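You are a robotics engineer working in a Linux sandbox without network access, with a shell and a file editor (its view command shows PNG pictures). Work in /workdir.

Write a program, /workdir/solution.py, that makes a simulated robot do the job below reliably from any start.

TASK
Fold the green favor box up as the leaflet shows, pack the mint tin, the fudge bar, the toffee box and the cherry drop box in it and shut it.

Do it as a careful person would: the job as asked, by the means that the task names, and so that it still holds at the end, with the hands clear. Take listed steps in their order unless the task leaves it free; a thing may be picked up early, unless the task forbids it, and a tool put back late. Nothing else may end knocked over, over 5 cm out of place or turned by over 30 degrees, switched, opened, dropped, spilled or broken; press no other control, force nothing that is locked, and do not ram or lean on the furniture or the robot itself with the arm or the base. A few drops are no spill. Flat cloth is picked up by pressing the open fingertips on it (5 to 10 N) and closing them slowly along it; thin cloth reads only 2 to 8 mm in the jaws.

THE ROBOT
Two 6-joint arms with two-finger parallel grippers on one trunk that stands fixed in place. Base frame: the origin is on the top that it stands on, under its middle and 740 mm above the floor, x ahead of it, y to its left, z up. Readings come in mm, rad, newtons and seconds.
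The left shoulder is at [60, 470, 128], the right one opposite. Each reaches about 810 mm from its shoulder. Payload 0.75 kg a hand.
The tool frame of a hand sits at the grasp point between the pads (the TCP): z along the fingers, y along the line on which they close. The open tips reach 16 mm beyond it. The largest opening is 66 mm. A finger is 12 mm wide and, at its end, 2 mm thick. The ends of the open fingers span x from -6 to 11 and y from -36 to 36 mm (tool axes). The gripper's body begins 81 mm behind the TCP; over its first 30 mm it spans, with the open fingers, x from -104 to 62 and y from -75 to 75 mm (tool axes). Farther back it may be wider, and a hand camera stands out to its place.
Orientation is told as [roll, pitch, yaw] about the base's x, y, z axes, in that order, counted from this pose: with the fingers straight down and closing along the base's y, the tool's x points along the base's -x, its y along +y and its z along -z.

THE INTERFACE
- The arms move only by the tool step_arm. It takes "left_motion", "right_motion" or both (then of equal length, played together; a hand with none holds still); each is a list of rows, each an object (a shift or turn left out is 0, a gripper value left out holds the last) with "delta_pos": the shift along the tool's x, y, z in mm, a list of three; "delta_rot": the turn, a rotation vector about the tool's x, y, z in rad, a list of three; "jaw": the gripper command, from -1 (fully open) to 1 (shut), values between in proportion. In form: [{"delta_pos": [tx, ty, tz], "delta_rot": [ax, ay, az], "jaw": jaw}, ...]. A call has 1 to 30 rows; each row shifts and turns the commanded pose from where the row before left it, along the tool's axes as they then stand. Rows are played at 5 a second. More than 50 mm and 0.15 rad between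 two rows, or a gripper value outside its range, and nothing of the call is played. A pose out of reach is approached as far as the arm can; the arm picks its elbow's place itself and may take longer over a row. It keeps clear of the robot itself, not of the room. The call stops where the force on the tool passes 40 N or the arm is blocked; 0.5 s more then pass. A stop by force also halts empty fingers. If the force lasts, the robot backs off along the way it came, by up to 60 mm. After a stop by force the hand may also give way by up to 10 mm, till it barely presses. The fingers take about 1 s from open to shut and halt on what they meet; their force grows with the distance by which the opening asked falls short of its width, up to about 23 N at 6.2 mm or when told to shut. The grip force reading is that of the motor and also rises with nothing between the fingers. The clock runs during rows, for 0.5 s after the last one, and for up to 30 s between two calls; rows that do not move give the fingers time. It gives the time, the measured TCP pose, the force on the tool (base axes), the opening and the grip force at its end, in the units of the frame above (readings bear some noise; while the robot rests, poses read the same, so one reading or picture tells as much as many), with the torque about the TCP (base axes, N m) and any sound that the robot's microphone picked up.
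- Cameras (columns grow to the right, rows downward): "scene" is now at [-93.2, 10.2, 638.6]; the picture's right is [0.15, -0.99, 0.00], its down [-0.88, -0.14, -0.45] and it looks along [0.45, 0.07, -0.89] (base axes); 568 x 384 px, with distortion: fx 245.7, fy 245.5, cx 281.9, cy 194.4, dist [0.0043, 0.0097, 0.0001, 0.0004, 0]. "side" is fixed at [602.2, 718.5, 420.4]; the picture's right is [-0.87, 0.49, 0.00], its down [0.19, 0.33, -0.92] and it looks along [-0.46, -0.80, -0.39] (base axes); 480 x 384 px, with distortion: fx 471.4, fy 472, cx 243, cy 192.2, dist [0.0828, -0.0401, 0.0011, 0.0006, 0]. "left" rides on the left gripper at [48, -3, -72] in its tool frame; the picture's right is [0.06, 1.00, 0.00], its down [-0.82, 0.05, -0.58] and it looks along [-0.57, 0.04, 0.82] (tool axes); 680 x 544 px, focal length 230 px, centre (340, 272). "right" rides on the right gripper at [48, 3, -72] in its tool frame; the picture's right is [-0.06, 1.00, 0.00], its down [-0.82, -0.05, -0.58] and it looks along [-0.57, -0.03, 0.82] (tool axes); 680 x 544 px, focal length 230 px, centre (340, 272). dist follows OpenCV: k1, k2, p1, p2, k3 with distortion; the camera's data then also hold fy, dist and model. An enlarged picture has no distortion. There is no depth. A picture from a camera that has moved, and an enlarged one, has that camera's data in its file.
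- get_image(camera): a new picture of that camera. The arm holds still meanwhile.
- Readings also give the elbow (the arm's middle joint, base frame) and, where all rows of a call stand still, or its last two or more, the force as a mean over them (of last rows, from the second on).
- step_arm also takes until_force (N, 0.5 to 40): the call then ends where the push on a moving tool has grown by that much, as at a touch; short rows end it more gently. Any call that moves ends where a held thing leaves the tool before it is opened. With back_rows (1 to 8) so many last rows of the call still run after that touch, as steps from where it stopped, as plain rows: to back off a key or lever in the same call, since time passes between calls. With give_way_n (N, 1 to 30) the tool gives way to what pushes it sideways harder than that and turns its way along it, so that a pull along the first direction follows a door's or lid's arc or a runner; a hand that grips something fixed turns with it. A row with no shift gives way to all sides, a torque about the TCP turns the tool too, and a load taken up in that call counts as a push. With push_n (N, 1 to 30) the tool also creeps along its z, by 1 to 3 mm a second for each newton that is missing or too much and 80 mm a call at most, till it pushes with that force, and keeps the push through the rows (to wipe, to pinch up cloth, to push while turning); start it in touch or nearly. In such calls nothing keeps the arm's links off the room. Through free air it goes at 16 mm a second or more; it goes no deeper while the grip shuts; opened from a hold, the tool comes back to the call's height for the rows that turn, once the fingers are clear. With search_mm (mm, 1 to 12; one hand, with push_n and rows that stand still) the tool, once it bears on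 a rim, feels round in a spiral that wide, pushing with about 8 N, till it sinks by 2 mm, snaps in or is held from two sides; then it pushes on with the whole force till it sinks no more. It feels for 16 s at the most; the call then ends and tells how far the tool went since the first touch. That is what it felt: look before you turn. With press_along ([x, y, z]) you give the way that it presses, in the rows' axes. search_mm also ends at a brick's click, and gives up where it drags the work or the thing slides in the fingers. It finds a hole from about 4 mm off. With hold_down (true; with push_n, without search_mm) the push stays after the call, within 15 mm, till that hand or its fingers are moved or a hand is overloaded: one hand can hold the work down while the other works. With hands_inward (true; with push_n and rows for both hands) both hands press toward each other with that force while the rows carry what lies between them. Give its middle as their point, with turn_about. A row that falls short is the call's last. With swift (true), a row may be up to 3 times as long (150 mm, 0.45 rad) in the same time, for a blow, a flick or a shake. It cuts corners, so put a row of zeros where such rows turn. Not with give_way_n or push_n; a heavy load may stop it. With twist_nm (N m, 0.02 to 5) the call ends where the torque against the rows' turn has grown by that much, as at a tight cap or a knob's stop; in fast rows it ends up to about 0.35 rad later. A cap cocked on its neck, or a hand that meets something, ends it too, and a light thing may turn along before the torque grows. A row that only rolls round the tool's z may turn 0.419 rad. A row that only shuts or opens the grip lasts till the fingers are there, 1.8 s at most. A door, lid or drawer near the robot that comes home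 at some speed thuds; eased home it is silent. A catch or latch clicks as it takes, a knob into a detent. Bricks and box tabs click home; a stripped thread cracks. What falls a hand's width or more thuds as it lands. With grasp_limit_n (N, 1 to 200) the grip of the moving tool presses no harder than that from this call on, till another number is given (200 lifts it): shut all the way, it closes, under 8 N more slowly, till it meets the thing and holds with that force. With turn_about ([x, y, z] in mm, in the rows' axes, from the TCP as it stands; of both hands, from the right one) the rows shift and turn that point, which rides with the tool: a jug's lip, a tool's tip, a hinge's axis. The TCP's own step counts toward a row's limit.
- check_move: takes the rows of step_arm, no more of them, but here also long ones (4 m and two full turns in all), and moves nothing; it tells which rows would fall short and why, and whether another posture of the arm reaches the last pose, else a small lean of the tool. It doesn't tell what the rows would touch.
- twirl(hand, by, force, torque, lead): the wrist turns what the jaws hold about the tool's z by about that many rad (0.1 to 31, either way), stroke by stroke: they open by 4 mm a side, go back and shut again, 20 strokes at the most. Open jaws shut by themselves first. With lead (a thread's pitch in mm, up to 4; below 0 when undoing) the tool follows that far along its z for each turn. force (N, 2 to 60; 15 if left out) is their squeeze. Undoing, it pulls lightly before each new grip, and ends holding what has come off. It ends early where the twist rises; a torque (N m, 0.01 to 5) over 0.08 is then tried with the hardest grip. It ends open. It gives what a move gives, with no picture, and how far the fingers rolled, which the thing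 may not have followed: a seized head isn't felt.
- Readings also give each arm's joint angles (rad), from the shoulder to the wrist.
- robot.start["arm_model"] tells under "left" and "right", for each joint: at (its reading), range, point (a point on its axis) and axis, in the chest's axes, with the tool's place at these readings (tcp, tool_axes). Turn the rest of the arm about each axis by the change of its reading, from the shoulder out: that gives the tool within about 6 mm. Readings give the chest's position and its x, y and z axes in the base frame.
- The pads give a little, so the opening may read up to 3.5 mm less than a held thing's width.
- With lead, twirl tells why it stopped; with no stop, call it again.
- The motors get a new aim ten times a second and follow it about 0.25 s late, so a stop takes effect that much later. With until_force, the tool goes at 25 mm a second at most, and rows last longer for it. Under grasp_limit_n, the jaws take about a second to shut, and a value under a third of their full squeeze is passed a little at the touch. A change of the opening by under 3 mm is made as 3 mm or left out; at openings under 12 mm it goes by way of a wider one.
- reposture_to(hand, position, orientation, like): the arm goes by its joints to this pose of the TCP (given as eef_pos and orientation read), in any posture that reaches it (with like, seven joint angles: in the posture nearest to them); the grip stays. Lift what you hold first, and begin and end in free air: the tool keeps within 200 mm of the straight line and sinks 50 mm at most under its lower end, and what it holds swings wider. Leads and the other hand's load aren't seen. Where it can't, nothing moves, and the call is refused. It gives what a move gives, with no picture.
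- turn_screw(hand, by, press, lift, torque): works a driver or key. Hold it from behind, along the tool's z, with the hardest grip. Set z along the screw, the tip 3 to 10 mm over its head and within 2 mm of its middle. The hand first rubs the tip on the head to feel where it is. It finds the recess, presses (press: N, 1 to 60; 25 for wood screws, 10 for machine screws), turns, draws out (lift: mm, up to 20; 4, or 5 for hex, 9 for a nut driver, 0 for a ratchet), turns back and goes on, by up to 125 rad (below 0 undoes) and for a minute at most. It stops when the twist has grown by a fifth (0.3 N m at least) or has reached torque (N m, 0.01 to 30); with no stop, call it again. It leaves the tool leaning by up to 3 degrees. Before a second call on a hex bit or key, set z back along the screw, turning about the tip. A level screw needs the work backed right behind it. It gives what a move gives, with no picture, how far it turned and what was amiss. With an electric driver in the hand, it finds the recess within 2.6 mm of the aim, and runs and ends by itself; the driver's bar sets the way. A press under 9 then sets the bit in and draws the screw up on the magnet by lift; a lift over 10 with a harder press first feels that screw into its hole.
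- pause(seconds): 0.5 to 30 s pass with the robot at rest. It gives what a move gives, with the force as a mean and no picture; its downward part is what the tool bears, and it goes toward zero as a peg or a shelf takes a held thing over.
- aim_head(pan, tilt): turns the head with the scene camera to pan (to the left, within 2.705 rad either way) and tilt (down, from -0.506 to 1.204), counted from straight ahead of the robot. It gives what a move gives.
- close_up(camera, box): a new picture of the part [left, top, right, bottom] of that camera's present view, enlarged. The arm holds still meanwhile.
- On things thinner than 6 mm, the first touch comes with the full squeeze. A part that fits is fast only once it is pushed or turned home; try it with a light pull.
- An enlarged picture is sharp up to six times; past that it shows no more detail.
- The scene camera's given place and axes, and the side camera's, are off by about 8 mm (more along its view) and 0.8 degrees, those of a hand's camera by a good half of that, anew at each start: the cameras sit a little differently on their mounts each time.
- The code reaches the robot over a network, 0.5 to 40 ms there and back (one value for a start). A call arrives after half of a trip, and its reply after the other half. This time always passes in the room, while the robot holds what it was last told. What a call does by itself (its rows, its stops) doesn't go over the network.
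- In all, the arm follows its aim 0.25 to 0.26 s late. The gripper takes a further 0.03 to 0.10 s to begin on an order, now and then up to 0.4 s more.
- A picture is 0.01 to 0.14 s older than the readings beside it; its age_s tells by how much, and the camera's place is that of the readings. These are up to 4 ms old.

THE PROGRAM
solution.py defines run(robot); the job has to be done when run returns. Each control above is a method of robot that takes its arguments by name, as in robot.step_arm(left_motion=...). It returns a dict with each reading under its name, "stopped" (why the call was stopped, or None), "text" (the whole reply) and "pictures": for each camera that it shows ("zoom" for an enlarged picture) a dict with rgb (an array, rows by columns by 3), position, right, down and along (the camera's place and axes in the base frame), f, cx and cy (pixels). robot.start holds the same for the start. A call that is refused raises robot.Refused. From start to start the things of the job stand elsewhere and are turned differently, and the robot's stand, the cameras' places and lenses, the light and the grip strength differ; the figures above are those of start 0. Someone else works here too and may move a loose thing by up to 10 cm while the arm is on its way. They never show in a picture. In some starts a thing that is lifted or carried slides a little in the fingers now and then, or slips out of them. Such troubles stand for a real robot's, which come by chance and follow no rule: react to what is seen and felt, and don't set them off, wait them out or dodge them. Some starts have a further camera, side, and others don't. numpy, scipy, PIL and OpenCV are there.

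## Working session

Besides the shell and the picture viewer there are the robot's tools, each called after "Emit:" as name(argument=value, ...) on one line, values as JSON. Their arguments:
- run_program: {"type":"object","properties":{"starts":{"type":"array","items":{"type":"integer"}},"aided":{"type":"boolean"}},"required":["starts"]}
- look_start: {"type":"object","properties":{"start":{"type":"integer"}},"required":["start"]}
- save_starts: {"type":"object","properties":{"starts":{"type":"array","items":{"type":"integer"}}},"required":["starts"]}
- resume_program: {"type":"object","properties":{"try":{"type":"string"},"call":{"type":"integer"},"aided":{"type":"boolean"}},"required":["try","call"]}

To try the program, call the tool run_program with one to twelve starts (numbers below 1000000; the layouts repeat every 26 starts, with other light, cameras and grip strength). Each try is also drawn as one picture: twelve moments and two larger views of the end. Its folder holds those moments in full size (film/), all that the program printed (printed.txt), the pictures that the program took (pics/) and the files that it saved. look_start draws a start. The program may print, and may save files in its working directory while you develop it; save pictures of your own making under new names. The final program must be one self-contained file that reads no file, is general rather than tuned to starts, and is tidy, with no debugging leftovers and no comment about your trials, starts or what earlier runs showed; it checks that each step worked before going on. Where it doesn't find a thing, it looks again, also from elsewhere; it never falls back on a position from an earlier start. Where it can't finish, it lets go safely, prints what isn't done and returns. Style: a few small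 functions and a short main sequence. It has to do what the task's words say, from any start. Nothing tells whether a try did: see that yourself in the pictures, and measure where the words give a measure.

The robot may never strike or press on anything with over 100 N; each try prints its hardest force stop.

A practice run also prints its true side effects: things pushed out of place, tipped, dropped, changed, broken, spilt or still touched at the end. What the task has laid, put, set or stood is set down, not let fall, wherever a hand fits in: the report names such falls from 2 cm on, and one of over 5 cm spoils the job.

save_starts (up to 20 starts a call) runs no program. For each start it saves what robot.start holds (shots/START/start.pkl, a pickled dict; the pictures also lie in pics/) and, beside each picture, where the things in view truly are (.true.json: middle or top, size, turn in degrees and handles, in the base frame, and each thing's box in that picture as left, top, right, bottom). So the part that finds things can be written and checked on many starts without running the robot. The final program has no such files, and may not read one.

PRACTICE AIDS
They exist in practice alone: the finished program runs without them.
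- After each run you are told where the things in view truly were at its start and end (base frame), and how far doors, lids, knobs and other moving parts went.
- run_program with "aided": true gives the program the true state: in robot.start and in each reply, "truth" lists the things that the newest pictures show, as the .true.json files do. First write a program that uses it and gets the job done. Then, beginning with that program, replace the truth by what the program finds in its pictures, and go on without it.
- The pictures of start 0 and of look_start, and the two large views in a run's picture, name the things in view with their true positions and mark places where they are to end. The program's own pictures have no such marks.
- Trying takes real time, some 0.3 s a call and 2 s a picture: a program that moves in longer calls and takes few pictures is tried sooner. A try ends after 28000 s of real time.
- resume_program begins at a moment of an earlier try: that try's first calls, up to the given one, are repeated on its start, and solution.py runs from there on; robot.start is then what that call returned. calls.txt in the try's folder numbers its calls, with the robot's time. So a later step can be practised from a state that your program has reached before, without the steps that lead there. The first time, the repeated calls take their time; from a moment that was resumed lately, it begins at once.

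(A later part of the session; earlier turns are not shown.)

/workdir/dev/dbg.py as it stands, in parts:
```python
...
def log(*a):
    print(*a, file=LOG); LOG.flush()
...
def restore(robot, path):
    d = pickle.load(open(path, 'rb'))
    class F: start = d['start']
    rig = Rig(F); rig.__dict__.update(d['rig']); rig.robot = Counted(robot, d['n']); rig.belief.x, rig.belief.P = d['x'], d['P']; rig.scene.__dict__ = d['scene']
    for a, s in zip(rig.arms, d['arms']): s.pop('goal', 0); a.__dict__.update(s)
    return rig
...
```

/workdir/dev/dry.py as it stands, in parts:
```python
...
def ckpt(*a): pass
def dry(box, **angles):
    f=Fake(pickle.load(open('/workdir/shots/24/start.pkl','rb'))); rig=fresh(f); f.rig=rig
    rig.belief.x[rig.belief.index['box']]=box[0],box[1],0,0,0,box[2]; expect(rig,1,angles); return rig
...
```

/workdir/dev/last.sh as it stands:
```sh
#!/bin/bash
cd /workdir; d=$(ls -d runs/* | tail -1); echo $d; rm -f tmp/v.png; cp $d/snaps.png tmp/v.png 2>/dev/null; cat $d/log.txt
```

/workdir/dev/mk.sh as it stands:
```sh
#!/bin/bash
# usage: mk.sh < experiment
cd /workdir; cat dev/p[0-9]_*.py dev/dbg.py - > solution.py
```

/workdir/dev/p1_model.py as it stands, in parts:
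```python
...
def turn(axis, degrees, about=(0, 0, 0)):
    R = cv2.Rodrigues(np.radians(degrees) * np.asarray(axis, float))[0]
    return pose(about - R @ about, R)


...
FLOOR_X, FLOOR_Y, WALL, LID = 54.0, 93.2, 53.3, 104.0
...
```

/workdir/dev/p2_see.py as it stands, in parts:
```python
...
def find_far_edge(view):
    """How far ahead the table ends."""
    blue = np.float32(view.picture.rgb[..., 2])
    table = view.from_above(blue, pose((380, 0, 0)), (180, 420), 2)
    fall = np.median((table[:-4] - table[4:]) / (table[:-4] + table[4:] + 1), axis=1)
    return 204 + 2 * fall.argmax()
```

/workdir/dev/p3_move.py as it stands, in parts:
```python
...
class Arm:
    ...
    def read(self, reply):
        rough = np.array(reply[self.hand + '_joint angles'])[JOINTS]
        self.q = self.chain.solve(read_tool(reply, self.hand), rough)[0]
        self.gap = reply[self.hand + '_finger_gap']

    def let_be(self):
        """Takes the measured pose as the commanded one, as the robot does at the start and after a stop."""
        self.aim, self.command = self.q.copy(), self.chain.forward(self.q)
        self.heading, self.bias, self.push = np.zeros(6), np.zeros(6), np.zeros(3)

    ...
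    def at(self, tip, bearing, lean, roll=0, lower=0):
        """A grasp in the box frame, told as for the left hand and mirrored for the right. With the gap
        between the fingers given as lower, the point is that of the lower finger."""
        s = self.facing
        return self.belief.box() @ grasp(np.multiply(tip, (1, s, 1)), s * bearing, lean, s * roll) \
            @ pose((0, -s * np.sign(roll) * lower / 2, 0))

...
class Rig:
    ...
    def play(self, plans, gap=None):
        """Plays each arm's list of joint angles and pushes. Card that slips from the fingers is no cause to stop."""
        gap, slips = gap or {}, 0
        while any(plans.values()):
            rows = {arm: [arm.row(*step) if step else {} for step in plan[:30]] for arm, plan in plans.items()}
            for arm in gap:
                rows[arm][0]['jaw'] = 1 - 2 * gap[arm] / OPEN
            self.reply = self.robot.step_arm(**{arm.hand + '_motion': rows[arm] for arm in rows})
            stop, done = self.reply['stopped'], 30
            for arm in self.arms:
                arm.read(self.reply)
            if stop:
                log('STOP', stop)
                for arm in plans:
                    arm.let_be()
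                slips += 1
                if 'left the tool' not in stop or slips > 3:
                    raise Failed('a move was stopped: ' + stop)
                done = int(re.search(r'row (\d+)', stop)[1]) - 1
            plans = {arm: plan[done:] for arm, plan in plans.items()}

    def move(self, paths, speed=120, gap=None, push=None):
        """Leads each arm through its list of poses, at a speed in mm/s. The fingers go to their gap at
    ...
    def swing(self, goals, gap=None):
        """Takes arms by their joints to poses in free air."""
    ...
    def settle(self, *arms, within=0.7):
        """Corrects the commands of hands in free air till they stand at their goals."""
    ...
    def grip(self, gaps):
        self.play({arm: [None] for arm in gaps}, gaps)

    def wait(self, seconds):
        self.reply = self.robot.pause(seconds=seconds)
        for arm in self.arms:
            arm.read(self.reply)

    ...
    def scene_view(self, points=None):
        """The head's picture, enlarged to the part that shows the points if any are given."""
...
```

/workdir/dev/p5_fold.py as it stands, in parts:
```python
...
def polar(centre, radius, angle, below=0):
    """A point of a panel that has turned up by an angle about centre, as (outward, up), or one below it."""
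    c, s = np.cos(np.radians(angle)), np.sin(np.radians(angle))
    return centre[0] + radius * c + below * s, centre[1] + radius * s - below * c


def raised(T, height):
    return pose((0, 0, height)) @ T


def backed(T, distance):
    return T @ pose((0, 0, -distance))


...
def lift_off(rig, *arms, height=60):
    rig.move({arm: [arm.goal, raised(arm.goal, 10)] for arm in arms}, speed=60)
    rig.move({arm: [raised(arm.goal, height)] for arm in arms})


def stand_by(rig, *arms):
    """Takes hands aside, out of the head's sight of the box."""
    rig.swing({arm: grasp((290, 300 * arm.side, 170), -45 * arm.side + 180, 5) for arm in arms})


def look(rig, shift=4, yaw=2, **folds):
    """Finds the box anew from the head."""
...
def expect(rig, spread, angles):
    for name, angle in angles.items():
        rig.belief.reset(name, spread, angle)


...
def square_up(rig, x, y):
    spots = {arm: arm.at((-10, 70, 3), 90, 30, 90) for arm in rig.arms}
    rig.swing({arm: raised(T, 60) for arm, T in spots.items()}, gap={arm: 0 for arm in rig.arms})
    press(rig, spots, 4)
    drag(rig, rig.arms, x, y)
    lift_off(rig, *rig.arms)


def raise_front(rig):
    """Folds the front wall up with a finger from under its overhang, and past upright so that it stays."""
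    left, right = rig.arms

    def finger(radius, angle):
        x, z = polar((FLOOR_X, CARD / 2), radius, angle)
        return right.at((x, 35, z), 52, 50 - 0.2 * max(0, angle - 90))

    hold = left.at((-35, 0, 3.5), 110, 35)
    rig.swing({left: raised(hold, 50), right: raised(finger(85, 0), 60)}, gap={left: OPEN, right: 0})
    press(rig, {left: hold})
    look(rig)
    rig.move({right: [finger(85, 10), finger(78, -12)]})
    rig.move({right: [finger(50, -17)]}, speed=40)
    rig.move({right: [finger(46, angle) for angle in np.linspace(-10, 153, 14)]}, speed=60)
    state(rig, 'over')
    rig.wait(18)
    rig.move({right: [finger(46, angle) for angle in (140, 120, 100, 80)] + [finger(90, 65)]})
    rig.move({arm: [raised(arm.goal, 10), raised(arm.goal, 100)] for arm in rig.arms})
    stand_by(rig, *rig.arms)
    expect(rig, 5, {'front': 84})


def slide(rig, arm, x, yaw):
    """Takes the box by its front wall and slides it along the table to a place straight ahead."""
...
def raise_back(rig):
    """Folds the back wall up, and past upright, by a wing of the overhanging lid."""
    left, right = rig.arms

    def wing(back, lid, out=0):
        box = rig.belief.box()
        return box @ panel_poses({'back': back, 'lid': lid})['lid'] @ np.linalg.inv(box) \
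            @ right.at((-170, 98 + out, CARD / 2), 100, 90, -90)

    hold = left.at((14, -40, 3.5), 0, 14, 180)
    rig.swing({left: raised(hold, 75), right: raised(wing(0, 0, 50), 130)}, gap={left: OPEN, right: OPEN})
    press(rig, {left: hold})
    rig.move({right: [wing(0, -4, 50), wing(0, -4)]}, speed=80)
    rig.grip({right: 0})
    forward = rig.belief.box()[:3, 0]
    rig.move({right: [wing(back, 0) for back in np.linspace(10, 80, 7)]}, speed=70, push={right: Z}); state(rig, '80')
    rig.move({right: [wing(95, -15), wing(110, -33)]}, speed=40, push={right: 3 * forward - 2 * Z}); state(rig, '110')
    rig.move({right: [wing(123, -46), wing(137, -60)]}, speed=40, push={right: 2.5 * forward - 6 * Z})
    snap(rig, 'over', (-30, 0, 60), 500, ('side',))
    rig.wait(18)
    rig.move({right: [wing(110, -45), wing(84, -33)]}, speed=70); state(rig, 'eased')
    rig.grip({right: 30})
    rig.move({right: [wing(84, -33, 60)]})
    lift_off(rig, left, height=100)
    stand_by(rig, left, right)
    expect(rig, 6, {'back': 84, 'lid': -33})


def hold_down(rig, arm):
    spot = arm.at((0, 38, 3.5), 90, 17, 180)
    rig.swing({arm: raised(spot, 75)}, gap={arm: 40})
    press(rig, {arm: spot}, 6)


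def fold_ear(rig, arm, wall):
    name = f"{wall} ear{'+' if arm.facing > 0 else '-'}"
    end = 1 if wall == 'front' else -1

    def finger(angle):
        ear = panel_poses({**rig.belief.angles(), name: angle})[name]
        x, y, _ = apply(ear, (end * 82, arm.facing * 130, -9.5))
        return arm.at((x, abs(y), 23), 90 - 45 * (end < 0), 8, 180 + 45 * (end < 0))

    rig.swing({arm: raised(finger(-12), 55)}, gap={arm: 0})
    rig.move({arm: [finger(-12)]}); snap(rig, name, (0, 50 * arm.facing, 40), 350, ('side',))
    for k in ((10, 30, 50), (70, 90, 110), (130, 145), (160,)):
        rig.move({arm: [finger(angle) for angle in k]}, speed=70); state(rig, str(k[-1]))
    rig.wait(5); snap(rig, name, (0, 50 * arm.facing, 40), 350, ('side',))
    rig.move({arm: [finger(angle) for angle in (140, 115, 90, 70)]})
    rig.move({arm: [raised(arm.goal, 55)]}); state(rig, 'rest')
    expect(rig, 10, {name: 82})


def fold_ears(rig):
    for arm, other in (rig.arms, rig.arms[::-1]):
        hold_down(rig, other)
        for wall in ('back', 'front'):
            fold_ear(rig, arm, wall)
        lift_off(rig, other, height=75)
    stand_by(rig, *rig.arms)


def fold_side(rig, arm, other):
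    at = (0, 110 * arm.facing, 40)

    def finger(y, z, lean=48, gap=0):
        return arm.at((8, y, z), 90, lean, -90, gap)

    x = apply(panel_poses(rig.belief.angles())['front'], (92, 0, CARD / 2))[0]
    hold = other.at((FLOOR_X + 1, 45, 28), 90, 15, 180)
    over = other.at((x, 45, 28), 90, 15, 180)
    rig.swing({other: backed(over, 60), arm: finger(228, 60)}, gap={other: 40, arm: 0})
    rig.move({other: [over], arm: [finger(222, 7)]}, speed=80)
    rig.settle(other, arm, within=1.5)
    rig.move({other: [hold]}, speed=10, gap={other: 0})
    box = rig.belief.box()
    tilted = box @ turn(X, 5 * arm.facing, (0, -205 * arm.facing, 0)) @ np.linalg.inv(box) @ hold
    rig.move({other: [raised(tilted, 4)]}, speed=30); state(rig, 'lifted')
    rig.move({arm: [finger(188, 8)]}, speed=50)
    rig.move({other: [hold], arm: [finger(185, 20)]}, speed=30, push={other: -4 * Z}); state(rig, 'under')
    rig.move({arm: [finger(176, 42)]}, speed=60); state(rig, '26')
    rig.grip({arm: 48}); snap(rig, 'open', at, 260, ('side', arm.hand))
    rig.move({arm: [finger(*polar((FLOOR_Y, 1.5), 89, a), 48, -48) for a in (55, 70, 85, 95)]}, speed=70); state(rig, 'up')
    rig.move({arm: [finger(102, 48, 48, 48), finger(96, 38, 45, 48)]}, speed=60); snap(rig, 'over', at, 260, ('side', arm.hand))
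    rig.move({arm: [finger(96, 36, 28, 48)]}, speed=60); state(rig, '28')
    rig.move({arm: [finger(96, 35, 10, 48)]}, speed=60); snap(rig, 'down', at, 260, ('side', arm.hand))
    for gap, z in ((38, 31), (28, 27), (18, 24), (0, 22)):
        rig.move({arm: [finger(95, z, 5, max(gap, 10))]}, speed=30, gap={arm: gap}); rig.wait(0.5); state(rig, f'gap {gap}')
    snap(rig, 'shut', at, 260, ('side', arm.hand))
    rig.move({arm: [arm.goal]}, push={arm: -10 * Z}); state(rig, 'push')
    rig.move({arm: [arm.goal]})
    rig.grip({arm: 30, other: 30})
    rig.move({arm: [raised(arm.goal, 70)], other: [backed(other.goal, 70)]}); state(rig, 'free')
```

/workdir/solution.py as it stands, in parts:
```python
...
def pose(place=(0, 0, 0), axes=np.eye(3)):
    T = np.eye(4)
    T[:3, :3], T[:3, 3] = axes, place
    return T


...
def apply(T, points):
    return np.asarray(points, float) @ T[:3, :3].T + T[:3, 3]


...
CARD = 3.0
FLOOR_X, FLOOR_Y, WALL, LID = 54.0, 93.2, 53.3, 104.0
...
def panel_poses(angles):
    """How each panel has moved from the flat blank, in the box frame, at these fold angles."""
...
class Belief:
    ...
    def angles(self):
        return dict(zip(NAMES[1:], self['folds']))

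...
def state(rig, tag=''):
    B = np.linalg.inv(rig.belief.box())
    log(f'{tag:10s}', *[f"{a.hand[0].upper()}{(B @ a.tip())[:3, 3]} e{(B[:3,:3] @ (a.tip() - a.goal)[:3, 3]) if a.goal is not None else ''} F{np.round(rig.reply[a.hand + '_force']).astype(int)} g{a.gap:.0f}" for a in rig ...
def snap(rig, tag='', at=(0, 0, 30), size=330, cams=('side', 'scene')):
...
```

```bash
cd /workdir; python - <<'EOF'
s=open('dev/p3_move.py').read()
s=s.replace("""                for arm in plans:
                    arm.let_be()""","""                for arm in self.arms:
                    arm.let_be()""")
open('dev/p3_move.py','w').write(s)
s=open('dev/p5_fold.py').read()
s=s.replace("np.linspace(-10, 153, 14)","np.linspace(-10, 165, 15)").replace("(140, 120, 100, 80)] + [finger(90, 65)]","(150, 130, 110, 90)] + [finger(90, 70)]").replace("{'front': 84}","{'front': 90}")
a=s.index("    rig.move({right: [wing(123, -46)"); b=s.index("def hold_down")
s=s[:a]+'''    lift_off(rig, left, height=100)
    stand_by(rig, left)
    rig.move({right: [wing(125, -48), wing(140, -60), wing(158, -72)]}, speed=40, push={right: forward - 5 * Z})
    snap(rig, 'over', (-30, 0, 60), 500, ('side',))
    rig.wait(18)
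    rig.move({right: [wing(125, -58), wing(94, -42)]}, speed=70); state(rig, 'eased')
    rig.grip({right: 30})
    rig.move({right: [wing(94, -42, 60)]})
    stand_by(rig, right)
    expect(rig, 6, {'back': 90, 'lid': -42})


def hold_front(rig, arm):
    """Pinches the front wall, holding it upright and the box on the table."""
    x = apply(panel_poses(rig.belief.angles())['front'], (92, 0, CARD / 2))[0]
    over, hold = arm.at((x, 45, 28), 90, 15, 180), arm.at((FLOOR_X + 1, 45, 28), 90, 15, 180)
    rig.swing({arm: backed(over, 60)}, gap={arm: 40})
    rig.move({arm: [over]}, speed=80)
    rig.settle(arm, within=1.5)
    rig.move({arm: [hold]}, speed=10, gap={arm: 0})
    expect(rig, 2, {'front': 90})


def let_go(rig, *arms, gap=40):
    rig.grip({arm: gap for arm in arms})
    rig.move({arm: [backed(arm.goal, 70)] for arm in arms})


'''+s[s.index("def fold_ear(rig"):]
a=s.index("def fold_ears"); b=s.index("def fold_side")
s=s[:a]+'''def fold_ears(rig):
    for arm, other in (rig.arms[::-1], rig.arms):
        hold_front(rig, other); state(rig, 'held')
        if other is rig.left:
            shift = pose((230 - rig.belief['box'][0], -rig.belief['box'][1], 0))
            rig.move({other: [raised(shift @ other.goal, 1), shift @ other.goal]}, speed=70)
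            rig.belief.x[rig.belief.index['box'][:2]] = 230, 0; state(rig, 'slid')
        for wall in ('back', 'front'):
            fold_ear(rig, arm, wall)
        let_go(rig, other); state(rig, 'let go')
    stand_by(rig, *rig.arms)


'''+s[b:]
s=s.replace("""    for k in ((10, 30, 50), (70, 90, 110), (130, 145), (160,)):
        rig.move({arm: [finger(angle) for angle in k]}, speed=70); state(rig, str(k[-1]))
    rig.wait(5); snap(rig, name, (0, 50 * arm.facing, 40), 350, ('side',))
""","""    rig.move({arm: [finger(angle) for angle in (10, 30, 50, 70, 90, 110, 130, 145, 160)]}, speed=70)
    rig.wait(5); snap(rig, name, (0, 50 * arm.facing, 40), 350, ('side',))
""").replace("rig.move({arm: [finger(-12)]}); snap(rig, name, (0, 50 * arm.facing, 40), 350, ('side',))","rig.move({arm: [finger(-12)]})").replace("(x, abs(y), 23)","(x, abs(y), 19)")
open('dev/p5_fold.py','w').write(s)
EOF
cat runs/020_start24/solution.py | sed -n '/^def experiment/,$p'; cat runs/019_start24/solution.py | sed -n '/^def experiment/,$p';  cat runs/018_start24/solution.py | sed -n '/^def experiment/,$p'
```

```text
def experiment(robot):
    rig = restore(robot, '/workdir/runs/019_start24/ck_turned.pkl'); L, R = rig.arms; edge = 350
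    raise_back(rig); look(rig); snap(rig, 'back', (-30, 0, 60), 500, ('side',))
    slide(rig, L, 230, -180); stand_by(rig, L); look(rig, 6, 3); state(rig, 'slid'); ckpt(rig, 'back')
    fold_ears(rig); look(rig); snap(rig, 'ears', (-30, 0, 60), 500); ckpt(rig, 'ears')
def experiment(robot):
    rig = restore(robot, '/workdir/runs/018_start24/ck_front.pkl'); L, R = rig.arms; edge = 350
    slide(rig, L, edge - 90, -180); look(rig, 8, 4); snap(rig, 'turned', (-50, 0, 0), 600); ckpt(rig, 'turned')
    raise_back(rig); stand_by(rig, L, R); look(rig); snap(rig, 'back', (-30, 0, 60), 500); ckpt(rig, 'back')
def experiment(robot):
    rig = restore(robot, '/workdir/runs/010_start24/ck_cal.pkl'); L, R = rig.arms
    edge = find_far_edge(rig.scene_view()); log('edge', edge)
    square_up(rig, edge - 82, 0); state(rig, 'square')
    raise_front(rig); look(rig); state(rig, 'front'); ckpt(rig, 'front')
    slide(rig, L, edge - 90, -180); look(rig, 8, 4); snap(rig, 'turned', (-50, 0, 0), 600); ckpt(rig, 'turned')
    raise_back(rig); look(rig); snap(rig, 'back', (-30, 0, 60), 500); ckpt(rig, 'back')
```

```bash
cd /workdir; python - <<'EOF'
s=open('dev/p5_fold.py').read()
a=s.index("def fold_side")
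s=s[:a]+'''def fold_side(rig, arm, other):
    at = (0, 110 * arm.facing, 40)

    def finger(y, z, lean=48, gap=0):
        return arm.at((12, y, z), 90, lean, -90, gap)

    rig.swing({arm: finger(228, 60)}, gap={arm: 0})
    rig.move({arm: [finger(222, 7)]}, speed=80)
    rig.settle(arm, within=1.5)
    box, hold = rig.belief.box(), other.goal
    tilted = box @ turn(X, 5 * arm.facing, (0, -205 * arm.facing, 0)) @ np.linalg.inv(box) @ hold
    rig.move({other: [raised(tilted, 4)]}, speed=30); state(rig, 'lifted')
    rig.move({arm: [finger(188, 8)]}, speed=50)
    rig.move({other: [hold], arm: [finger(185, 20)]}, speed=30, push={other: -4 * Z})
    rig.move({arm: [finger(176, 42)]}, speed=60)
    rig.grip({arm: 48})
    rig.move({arm: [finger(*polar((FLOOR_Y, 1.5), 89, a), 48, -48) for a in (55, 70, 85, 95)]}, speed=70); state(rig, 'up')
    rig.move({arm: [finger(102, 48, 48, 48), finger(96, 38, 45, 48)]}, speed=60); state(rig, 'over')
    rig.move({arm: [finger(96, 36, 28, 48)]}, speed=60); state(rig, '28')
    rig.move({arm: [finger(96, 33, 10, 48)]}, speed=60); snap(rig, 'down', at, 260, ('side', arm.hand))
    for gap, z in ((38, 27), (28, 23), (18, 20), (0, 19)):
        rig.move({arm: [finger(95, z, 3, max(gap, 10))]}, speed=30, gap={arm: gap}); rig.wait(0.5); state(rig, f'gap {gap}')
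    snap(rig, 'shut', at, 260, ('side', arm.hand))
    rig.grip({arm: 40}); snap(rig, 'open', at, 260, ('side', arm.hand))
    let_go(rig, arm, gap=50); state(rig, 'free')
'''
open('dev/p5_fold.py','w').write(s)
EOF
cat > tmp/e.py <<'EOF'
def experiment(robot):
    rig = restore(robot, '/workdir/runs/010_start24/ck_cal.pkl'); L, R = rig.arms
    edge = find_far_edge(rig.scene_view()); log('edge', edge)
    square_up(rig, edge - 82, 0); state(rig, 'square')
    raise_front(rig); look(rig); state(rig, 'front'); ckpt(rig, 'front')
    slide(rig, L, edge - 86, -180); stand_by(rig, L); look(rig, 8, 4); state(rig, 'turned'); ckpt(rig, 'turned')
    raise_back(rig); look(rig, 8, 4); snap(rig, 'back', (-30, 0, 60), 500); ckpt(rig, 'back')
    fold_ears(rig); look(rig); snap(rig, 'ears', (-30, 0, 60), 500); ckpt(rig, 'ears')
    hold_front(rig, L); fold_side(rig, R, L); let_go(rig, L); stand_by(rig, L, R); snap(rig, 'end', (0, 0, 30), 350); ckpt(rig, 'side')
EOF
dev/mk.sh < tmp/e.py; python dev/dry.py <<'EOF'
rig=dry((268,0,0)); L,R=rig.arms
stand_by(rig,L,R); raise_front(rig); slide(rig,L,264,-180); stand_by(rig,L); raise_back(rig); fold_ears(rig); hold_front(rig,L); fold_side(rig,R,L)
EOF
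```

```text
over       t15 l tip[233   0   4] q[ 70  21 113   1  12  -1] r tip[278 -35  13] q[  49   29   95   42   57 -103]
gripped    t48 l tip[322  32  30] q[ 59  35  73   0  72 149] r tip[ 290 -300  170] q[ 36 -16 115   1  76  -9]
80         t79 l tip[250 -40   4] q[  75   42   68  -15   68 -100] r tip[338 -98 116] q[  29   17  126  107   66 -134]
110        t80 l tip[250 -40   4] q[  75   42   68  -15   68 -100] r tip[314 -98 113] q[  31   16  130  109   66 -134]
over       t91 l tip[290 300 170] q[ 36 -16 115   1  76  -9] r tip[273 -98  84] q[  37   17  139  120   67 -154]
eased      t110 l tip[290 300 170] q[ 36 -16 115   1  76  -9] r tip[353 -98 104] q[  27   24  119  102   72 -106]
held       t124 l tip[209  45  28] q[ 68  17 106   8  43 153] r tip[ 290 -300  170] q[ 36 -16 115   1  76  -9]
slid       t126 l tip[175  45  28] q[ 73  15 109   7  42 158] r tip[ 290 -300  170] q[ 36 -16 115   1  76  -9]
back ear+  t140 l tip[175  45  28] q[ 73  15 109   7  42 158] r tip[260 -56  19] q[ 65  22  98  -3  52 157]
rest       t142 l tip[175  45  28] q[ 73  15 109   7  42 158] r tip[ 250 -114   74] q[ 63   8 107  -3  57 154]
front ear+ t152 l tip[175  45  28] q[ 73  15 109   7  42 158] r tip[200 -56  19] q[ 70  19 104   4  50 158]
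rest       t154 l tip[175  45  28] q[ 73  15 109   7  42 158] r tip[ 210 -114   74] q[ 65   5 111   4  56 153]
let go     t156 l tip[175  63  96] q[ 72   6 107   6  53 159] r tip[ 210 -114   74] q[ 65   5 111   4  56 153]
held       t159 l tip[175  63  96] q[ 72   6 107   6  53 159] r tip[175 -45  28] q[ 73  15 109   7  42 158]
back ear-  t169 l tip[260  56  19] q[ 65  22  98  -3  52 157] r tip[175 -45  28] q[ 73  15 109   7  42 158]
rest       t172 l tip[250 114  74] q[ 63   8 107  -3  57 154] r tip[175 -45  28] q[ 73  15 109   7  42 158]
front ear- t182 l tip[200  56  19] q[ 70  19 104   4  50 158] r tip[175 -45  28] q[ 73  15 109   7  42 158]
rest       t184 l tip[210 114  74] q[ 65   5 111   4  56 153] r tip[175 -45  28] q[ 73  15 109   7  42 158]
let go     t186 l tip[210 114  74] q[ 65   5 111   4  56 153] r tip[175 -63  96] q[ 72   6 107   6  53 159]
lifted     t204 l tip[175  48  46] q[ 72  10 113  10  38 155] r tip[ 218 -222    7] q[ 28   1 156  95  41 -58]
up         t210 l tip[175  45  28] q[ 73  15 109   7  42 158] r tip[ 218 -102   72] q[ 52  -2 137  83  27 -20]
over       t212 l tip[175  45  28] q[ 73  15 109   7  42 158] r tip[218 -79  55] q[ 56   4 132  80  24 -15]
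28         t213 l tip[175  45  28] q[ 73  15 109   7  42 158] r tip[218 -75  47] q[ 61   7 120  26  31  41]
down       t214 l tip[175  45  28] q[ 73  15 109   7  42 158] r tip[218 -72  37] q[ 66  15 105   5  51  63]
gap 38     t216 l tip[175  45  28] q[ 73  15 109   7  42 158] r tip[218 -76  28] q[ 67  19 101   1  58  66]
gap 28     t217 l tip[175  45  28] q[ 73  15 109   7  42 158] r tip[218 -81  24] q[ 67  19 102   1  57  66]
gap 18     t218 l tip[175  45  28] q[ 73  15 109   7  42 158] r tip[218 -86  20] q[ 67  18 103   1  56  66]
gap 0      t219 l tip[175  45  28] q[ 73  15 109   7  42 158] r tip[218 -90  19] q[ 66  18 104   2  55  65]
shut       t219 l tip[175  45  28] q[ 73  15 109   7  42 158] r tip[218 -90  19] q[ 66  18 104   2  55  65]
open       t220 l tip[175  45  28] q[ 73  15 109   7  42 158] r tip[218 -90  19] q[ 66  18 104   2  55  65]
free       t222 l tip[175  45  28] q[ 73  15 109   7  42 158] r tip[218 -94  89] q[66 11 99  1 67 66]
```

Emit:
resume_program(try="010_start24", call=20, aided=true)

```text
start 24: the program ran to its end; ended at 297 s after 152 calls; force stops 0; side effects: none; picture: runs/026_start24/film.png
truly, at the start (base frame, mm): green favor box middle [223.0, -11.0, 2.0], turned 93.0 degrees; mint tin middle [26.0, -306.0, 9.0], turned 116.0 degrees; green favor box inside top [219.0, -11.0, 3.0], turned 93.0 degrees; fudge bar middle [167.0, -274.0, 9.0], turned -66.0 degrees; toffee box middle [62.0, 231.0, 9.0], turned -8.0 degrees; cherry drop box middle [72.0, 339.0, 9.0], turned 111.0 degrees; green favor box left front ear middle [308.0, -120.0, 2.0], turned to -0.0 degrees (shut 90.0, open 0.0); green favor box right front ear middle [296.0, 107.0, 2.0], turned to -0.0 degrees (shut 90.0, open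 0.0); green favor box left outer wall middle [230.0, -131.0, 2.0], turned to -0.0 degrees (shut 90.0, open 0.0); green favor box left wall top middle [231.0, -161.0, 2.0], turned to 0.0 degrees (shut 90.0, open 0.0); green favor box left inner wall middle [233.0, -190.0, 2.0], turned to 0.0 degrees (shut 90.0, open 0.0); green favor box right outer wall middle [216.0, 109.0, 2.0], turned to -0.0 degrees (shut 90.0, open 0.0); green favor box right wall top middle [215.0, 139.0, 2.0], turned to 0.0 degrees (shut 90.0, open 0.0); green favor box front wall middle [303.0, -7.0, 2.0], turned to 0.0 degrees (shut 90.0, open 0.0); green favor box right inner wall middle [213.0, 168.0, 2.0], turned to 0.0 degrees (shut 90.0, open 0.0); green favor box left back ear middle [150.0, -129.0, 2.0], turned to 0.0 degrees (shut 90.0, open 0.0)
truly, at the end (base frame, mm): green favor box middle [192.0, -87.0, 2.0], turned -76.0 degrees; mint tin middle [26.0, -306.0, 9.0], turned 116.0 degrees; green favor box inside top [196.0, -86.0, 3.0], turned -76.0 degrees; fudge bar middle [167.0, -276.0, 9.0], turned -67.0 degrees; toffee box middle [63.0, 251.0, 9.0], turned 23.0 degrees; cherry drop box middle [72.0, 339.0, 9.0], turned 111.0 degrees; green favor box right lid wing middle [328.0, -158.0, 83.0], turned to -1.1 degrees (shut 90.0, open 0.0); green favor box right inner wall middle [235.0, -261.0, 2.0], turned to -0.0 degrees (shut 90.0, open 0.0); green favor box right wall top middle [228.0, -233.0, 2.0], turned to 0.8 degrees (shut 90.0, open 0.0); green favor box right back ear middle [292.0, -179.0, 16.0], turned to -1.4 degrees (shut 90.0, open 0.0); green favor box right outer wall middle [221.0, -204.0, 2.0], turned to 0.0 degrees (shut 90.0, open 0.0); green favor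 box right front ear middle [153.0, -213.0, 23.0], turned to -14.8 degrees (shut 90.0, open 0.0); green favor box tuck flap middle [328.0, -53.0, 153.0], turned to -0.5 degrees (shut 90.0, open 0.0); green favor box lid middle [303.0, -60.0, 82.0], turned to 33.6 degrees (shut 90.0, open 0.0); green favor box left lid wing middle [279.0, 39.0, 83.0], turned to -1.4 degrees (shut 90.0, open 0.0); green favor box back wall middle [265.0, -69.0, 17.0], turned to 36.5 degrees (shut 90.0, open 0.0)
truly, parts that move: green favor box left front ear turns from 90 (shut) to 0 (open) degrees: -0 at the start, -30.7 to -0 on the way, -14.1 at the end; green favor box right front ear turns from 90 (shut) to 0 (open) degrees: -0 at the start, -30.7 to -0 on the way, -14.8 at the end; green favor box left outer wall turns from 90 (shut) to 0 (open) degrees: -0 at the start, -0 to 0.5 on the way, 0.3 at the end; green favor box left wall top turns from 90 (shut) to 0 (open) degrees: 0 at the start, 0 to 0.3 on the way, 0.3 at the end; green favor box left inner wall turns from 90 (shut) to 0 (open) degrees: 0 at the start, 0 to 0.3 on the way, 0.2 at the end; green favor box right outer wall turns from 90 (shut) to 0 (open) degrees: -0 at the start, -0 to 3.3 on the way, 0 at the end; green favor box right wall top turns from 90 (shut) to 0 (open) degrees: 0 at the start, 0 to 1.1 on the way, 0.8 at the end; green favor box front wall turns from 90 (shut) to 0 (open) degrees: 0 at the start, 0 to 147.5 on the way, 71.2 at the end
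```

```bash
cd /workdir; dev/last.sh | cut -c1-290
```

```text
runs/026_start24
edge 350
look 0.74 [263.   -2.    0.   -0.   -0.    1.4] {}
look 0.72 [267.9  -1.    0.    0.   -0.    0.7] {}
square     L[-1.3 72.7 72.1] e[ 0.8 -0.6 -0.9] F[ 1 -1 -4] g0 R[ -5.2 -67.9  71. ] e[ 2.  -1.3 -2. ] F[-1  1 -5] g0 | box[269.0, 2.0, 2.0]y1t0
look 0.74 [270.2  -1.1   0.   -0.   -0.    0.3] {}
over       L[-40.3   0.7   5.8] e[-2.6  0.8  2.3] F[ 0 -6 16] g66 R[ 23.5 -34.7  26.5] e[13.9  0.3 13. ] F[ 7 -6 18] g0 | box[267.0, 1.0, 2.0]y0t0 front=140 front ear-=-9 front ear+=-9
look 0.7 [268.3  -0.5   0.    0.   -0.   -0.7] {'front': 88}
front      L[ 18.4 302.6 167. ] e[-0.1  1.9 -3. ] F[ 5 -2  1] g66 R[  25.  -298.   168.9] e[-0.5  1.3 -1.1] F[5 4 2] g0 | box[267.0, 2.0, 2.0]y0t0 front ear-=-14 front ear+=-14
CKPT front call 44 t 76.9
gripped    L[55.5 32.4 30.4] e[0.4 0.4 0.4] F[ 3 -5  0] g2 R[  23.8 -299.2  168.4] e[-1.6  0.1 -1.6] F[4 2 0] g0 | box[268.0, 2.0, 2.0]y0t0 front=89 front ear+=-14 front ear-=-14
look 0.51 [ 264.4    2.9    0.     0.     0.  -179.8] {'front': 88}
turned     L[ -25.1 -297.   168.4] e[ 1.3 -0.  -1.6] F[ 5 -4  2] g30 R[-23.3 303.3 169.1] e[ 1.5  0.1 -0.9] F[1 1 0] g0 | box[263.0, 6.0, 2.0]y-179t0 front ear-=-14 front ear+=-14
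CKPT turned call 57 t 102.1
80         L[14.3 40.6  4.4] e[0.3 0.6 0.9] F[ 0 -2 12] g65 R[-74.1  96.4 115.5] e[ 0.  -1.6 -0.2] F[ 9  7 -6] g2 | box[262.0, 4.0, 2.0]y-182t0 wing+=-2 front=88 front ear+=-14 back=74 lid=6
110        L[14.4 40.6  4.3] e[0.4 0.6 0.8] F[ 0 -3 13] g65 R[-50.   95.  118.1] e[-0.2 -3.   5.4] F[12  5  2] g3 | box[262.0, 4.0, 2.0]y-182t0 wing+=-4 front=88 back=95 front ear+=-14 lid=-10
over       L[ -23.9 -298.1  168. ] e[ 2.6 -1.  -2. ] F[ 5 -3  2] g66 R[-9.8 98.1 80.5] e[-0.9  0.1 -3.5] F[4 1 7] g2 | box[167.0, -2.0, 23.0]y-180t23 back ear+=1 lid=68 outer+=3 top+=1 back=39 front ear+=-14 front=87
eased      L[ -23.3 -299.1  168.8] e[ 3.2 -2.1 -1.2] F[ 1 -1  0] g66 R[-89.7  98.6 102.8] e[-0.9  0.6 -1.3] F[-6 -3  2] g2 | box[218.0, 5.0, 53.0]y-183t20 wing+=-3 back ear+=1 lid=32 back=39 outer+=1 top+=1 front ear+=-14
look 0.2 [ 252.8   -3.6    0.     0.     0.  -181.4] {'front': 88, 'back': 94, 'lid': -44}
back       L[ -26.4 -306.7  169.2] e[ 3.3 -2.1 -0.8] F[ 1 -2 -1] g66 R[-43.8 294.1 169. ] e[ 1.2 -1.1 -1.1] F[ 0  0 -3] g30 | box[221.0, -1.0, 2.0]y-181t0 wing+=-1 top+=1 back ear+=1
CKPT back call 78 t 160.2
held       L[ 55.5 -44.7  27.4] e[ 0.6  0.3 -0.6] F[ 0 -2 -2] g0 R[-45.4 293.3 172.6] e[-0.4 -1.8  2.6] F[ 2  0 -1] g30 | box[220.0, -1.0, 2.0]y-181t0 front=78 front ear-=-14 back=36 lid=33 front ear+=-14
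slid       L[ 55.5 -47.5  23.5] e[ 0.5 -2.5 -4.5] F[0 1 0] g0 R[-68.3 296.3 172.8] e[-0.4 -2.   2.8] F[2 2 0] g30 | box[220.0, -1.0, 2.0]y-181t0 front ear-=-14 front=78 back=36 front ear+=-14 lid=33
back ear+  L[ 56.3 -47.7  22.8] e[ 1.3 -2.7 -5.2] F[-1  1  1] g0 R[-30.9  53.6  19.9] e[-2.7 -2.5  0.9] F[-1 -3  1] g0 | box[220.0, -1.0, 2.0]y-180t0 front ear-=-14 front=78 back ear+=-2 back=36 wing+=-1 top+=1 lid=33
rest       L[ 56.3 -47.8  22.7] e[ 1.3 -2.9 -5.3] F[0 0 0] g0 R[-19.3 113.9  72.6] e[-0.8 -0.2 -1.4] F[ 1  0 -5] g0 | box[220.0, -1.0, 2.0]y-180t0 front ear-=-14 front=78 back ear+=-2 wing+=-1 top+=1 front ear+=-14
front ear+ L[ 56.6 -48.1  22.2] e[ 1.6 -3.1 -5.8] F[-1  1  0] g0 R[29.  54.3 19.3] e[-1.  -1.9  0.3] F[-1 -5  1] g0 | box[219.0, 0.0, 2.0]y-182t0 front ear-=-14 front=75 front ear+=-15 top+=1 back ear+=-1 back=36
rest       L[ 56.6 -48.3  22.1] e[ 1.6 -3.3 -5.9] F[0 0 1] g0 R[ 19.5 113.6  72.8] e[-0.7 -0.4 -1.2] F[ 0 -1 -5] g0 | box[219.0, 0.0, 2.0]y-182t0 front ear-=-14 front=75 front ear+=-15 top+=1 back ear+=-1 wing+=-1
let go     L[ 53.7 -62.6  95.9] e[-1.2  0.5  0.2] F[ 0  0 -5] g40 R[ 19.3 113.3  74.2] e[-0.9 -0.7  0.2] F[ 0  0 -4] g0 | box[207.0, 3.0, 2.0]y-177t0 front ear+=-15 top+=1 front ear-=-14 back ear+=-1 front=73 wing+=-1
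held       L[ 53.  -61.8  98.9] e[-2.   1.3  3.3] F[-1 -2 -3] g40 R[57.4 43.3 28.1] e[ 2.4 -1.7  0.1] F[ 2  6 -2] g0 | box[205.0, 3.0, 2.0]y-178t0 front=71 front ear+=-15 front ear-=-14 top+=1 back=37 back ear+=-1
back ear-  L[-28.9 -54.5  21.7] e[-0.7  1.7  2.7] F[-2  5  0] g0 R[57.8 43.9 29.1] e[ 2.7 -1.1  1.1] F[ 2  3 -1] g0 | box[193.0, -87.0, 3.0]y-167t1 back ear-=2 wing-=-2 front=71 front ear-=-14 back=37 lid=33 front ear+=-15
rest       L[ -19.7 -112.5   73.8] e[-1.4  1.6 -0.2] F[ 0  0 -4] g0 R[57.7 43.9 29.5] e[ 2.7 -1.1  1.5] F[ 1  2 -2] g0 | box[192.0, -87.0, 2.0]y-166t0 front=71 wing-=-1 front ear-=-14 back=36 back ear-=-1 lid=34 front ear+=-15
front ear- L[ 28.8 -57.6  20.4] e[-1.1 -1.5  1.4] F[-1  4  1] g0 R[58.  43.8 31.1] e[ 3.  -1.2  3.1] F[ 0  1 -2] g0 | box[192.0, -87.0, 2.0]y-166t0 back ear-=-1 front=71 front ear-=-14 wing-=-1 back=36 lid=34 front ear+=-15
rest       L[  19.6 -115.2   73.7] e[-0.5 -1.2 -0.3] F[ 0  1 -5] g0 R[58.  43.9 31.4] e[ 3.  -1.1  3.4] F[ 0  1 -1] g0 | box[192.0, -87.0, 2.0]y-166t0 front=71 front ear-=-14 back=36 wing-=-1 back ear-=-1 lid=34 front ear+=-15
let go     L[  18.7 -114.8   75.1] e[-1.5 -0.8  1.1] F[ 0 -1 -4] g0 R[55.9 63.4 95.4] e[ 0.9  0.3 -0.2] F[-1  0 -4] g40 | box[192.0, -87.0, 2.0]y-166t0 front=71 wing-=-1 back ear-=-1 back=36 lid=34 front ear-=-14
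look 0.0 [ 229.6    0.     0.     0.     0.  -181.3] {'front': 90, 'back': 94, 'lid': -44, 'front ear+': 82, 'back ear+': 82, 'front ear-': 82, 'back ear-': 82}
ears       L[ -52.3 -303.3  168.6] e[ 1.5 -2.1 -1.4] F[ 5 -4  0] g0 R[-65.2 298.7 168.7] e[ 2.   0.1 -1.3] F[5 5 2] g40 | box[192.0, -87.0, 2.0]y-166t0 wing+=-1 top+=1 back ear+=-1 front ear+=-15 lid=34 back=36 wing-=-1
CKPT ears call 128 t 245.9
lifted     L[ 54.5 -49.5  46. ] e[-0.5 -1.4  0.2] F[ 2 -7 -2] g0 R[ 11.2 220.5   7.6] e[-0.8 -1.5  0.6] F[-1 -2 -4] g0 | box[192.0, -87.0, 2.0]y-166t0 top+=1 front ear+=-15 back ear-=-1 back ear+=-1 front ear-=-14
up         L[ 56.2 -47.2  23.7] e[ 1.2 -2.2 -4.3] F[-2  4  1] g0 R[ 11.1 100.3  71.9] e[-0.9 -1.2 -0.5] F[-2 -5  1] g48 | box[192.0, -87.0, 2.0]y-166t0 back ear-=-1 back=36 front ear-=-14 lid=34 front=71 wing-=-1 wing+=-1
over       L[ 55.9 -47.1  23.7] e[ 0.9 -2.1 -4.3] F[0 3 0] g0 R[10.2 78.3 53.9] e[-1.8 -0.7 -1. ] F[-3 -6  1] g48 | box[192.0, -87.0, 2.0]y-166t0 back=36 back ear-=-1 lid=34 front ear-=-14 front=71 wing-=-1 back ear+=-1
28         L[ 55.9 -47.   23.6] e[ 0.9 -2.  -4.4] F[-1  3  0] g0 R[12.9 73.8 47.1] e[ 0.9 -1.  -0.1] F[-3 -6  0] g48 | box[192.0, -87.0, 2.0]y-166t0 back=36 back ear-=-1 lid=34 front ear-=-14 front=71 wing-=-1 back ear+=-1
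down       L[ 55.9 -46.9  23.6] e[ 0.9 -1.9 -4.4] F[0 2 2] g0 R[11.5 71.7 37.6] e[-0.5 -0.7  0.4] F[-3 -7  0] g48 | box[192.0, -87.0, 2.0]y-166t0 back=36 back ear-=-1 lid=34 front ear-=-14 front=71 wing-=-1 back ear+=-1
gap 38     L[ 56.  -46.9  23.5] e[ 1.  -1.9 -4.5] F[-1  3  1] g0 R[12.3 74.9 27.5] e[ 0.3 -1.1 -0.4] F[-2 -7  0] g38 | box[192.0, -87.0, 2.0]y-166t0 back=36 back ear-=-1 front ear-=-14 lid=34 front=71 wing-=-1 back ear+=-1
gap 28     L[ 56.  -46.8  23.4] e[ 1.  -1.8 -4.6] F[-1  3  0] g0 R[10.8 82.5 20.9] e[-1.2  1.5 -2.9] F[ 2  8 -1] g28 | box[192.0, -87.0, 2.0]y-166t1 back=36 back ear-=-1 front ear-=-14 front=71 lid=34 wing-=-1 back ear+=-1
gap 18     L[ 56.1 -46.8  23.2] e[ 1.1 -1.8 -4.8] F[0 3 1] g0 R[11.3 87.1 18. ] e[-0.7  1.1 -2.5] F[ 2  8 -2] g18 | box[192.0, -87.0, 2.0]y-166t1 back=36 back ear-=-1 front=71 front ear-=-14 lid=34 wing-=-1 back ear+=-1
gap 0      L[ 56.3 -46.8  23.2] e[ 1.3 -1.8 -4.8] F[0 1 1] g0 R[11.6 90.8 17.1] e[-0.4  0.8 -2.1] F[ 2  8 -1] g0 | box[192.0, -87.0, 2.0]y-166t0 back=36 back ear-=-1 front=71 front ear-=-14 lid=34 back ear+=-1
shut       L[ 56.3 -46.8  23.2] e[ 1.3 -1.8 -4.8] F[0 1 1] g0 R[11.6 90.8 17.1] e[-0.4  0.8 -2.1] F[ 2  8 -1] g0 | box[192.0, -87.0, 2.0]y-166t0 back=36 back ear-=-1 front=71 front ear-=-14 lid=34 back ear+=-1
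open       L[ 56.4 -46.8  23.1] e[ 1.4 -1.8 -4.9] F[0 2 1] g0 R[11.2 91.2 17.4] e[-0.8  1.2 -1.9] F[ 3  6 -2] g40 | box[192.0, -87.0, 2.0]y-166t0 back=36 back ear-=-1 front=71 front ear-=-14 lid=34 back ear+=-1
free       L[ 56.4 -46.8  23. ] e[ 1.4 -1.8 -5. ] F[0 2 1] g0 R[10.4 94.3 88. ] e[-1.5  0.6 -1.1] F[ 0  0 -4] g50 | box[192.0, -87.0, 2.0]y-166t0 back ear-=-1 front ear-=-14 lid=34 back=36 wing-=-1 front=71
end        L[ -51.9 -301.   167.7] e[ 1.9  0.3 -2.3] F[ 5 -4  1] g40 R[-67.  298.9 167.8] e[ 0.2  0.3 -2.2] F[5 4 1] g50 | box[192.0, -87.0, 2.0]y-166t0 wing+=-1 top+=1 back ear+=-1 front ear+=-15 lid=34 wing-=-1 back=36
CKPT side call 172 t 296.5
```

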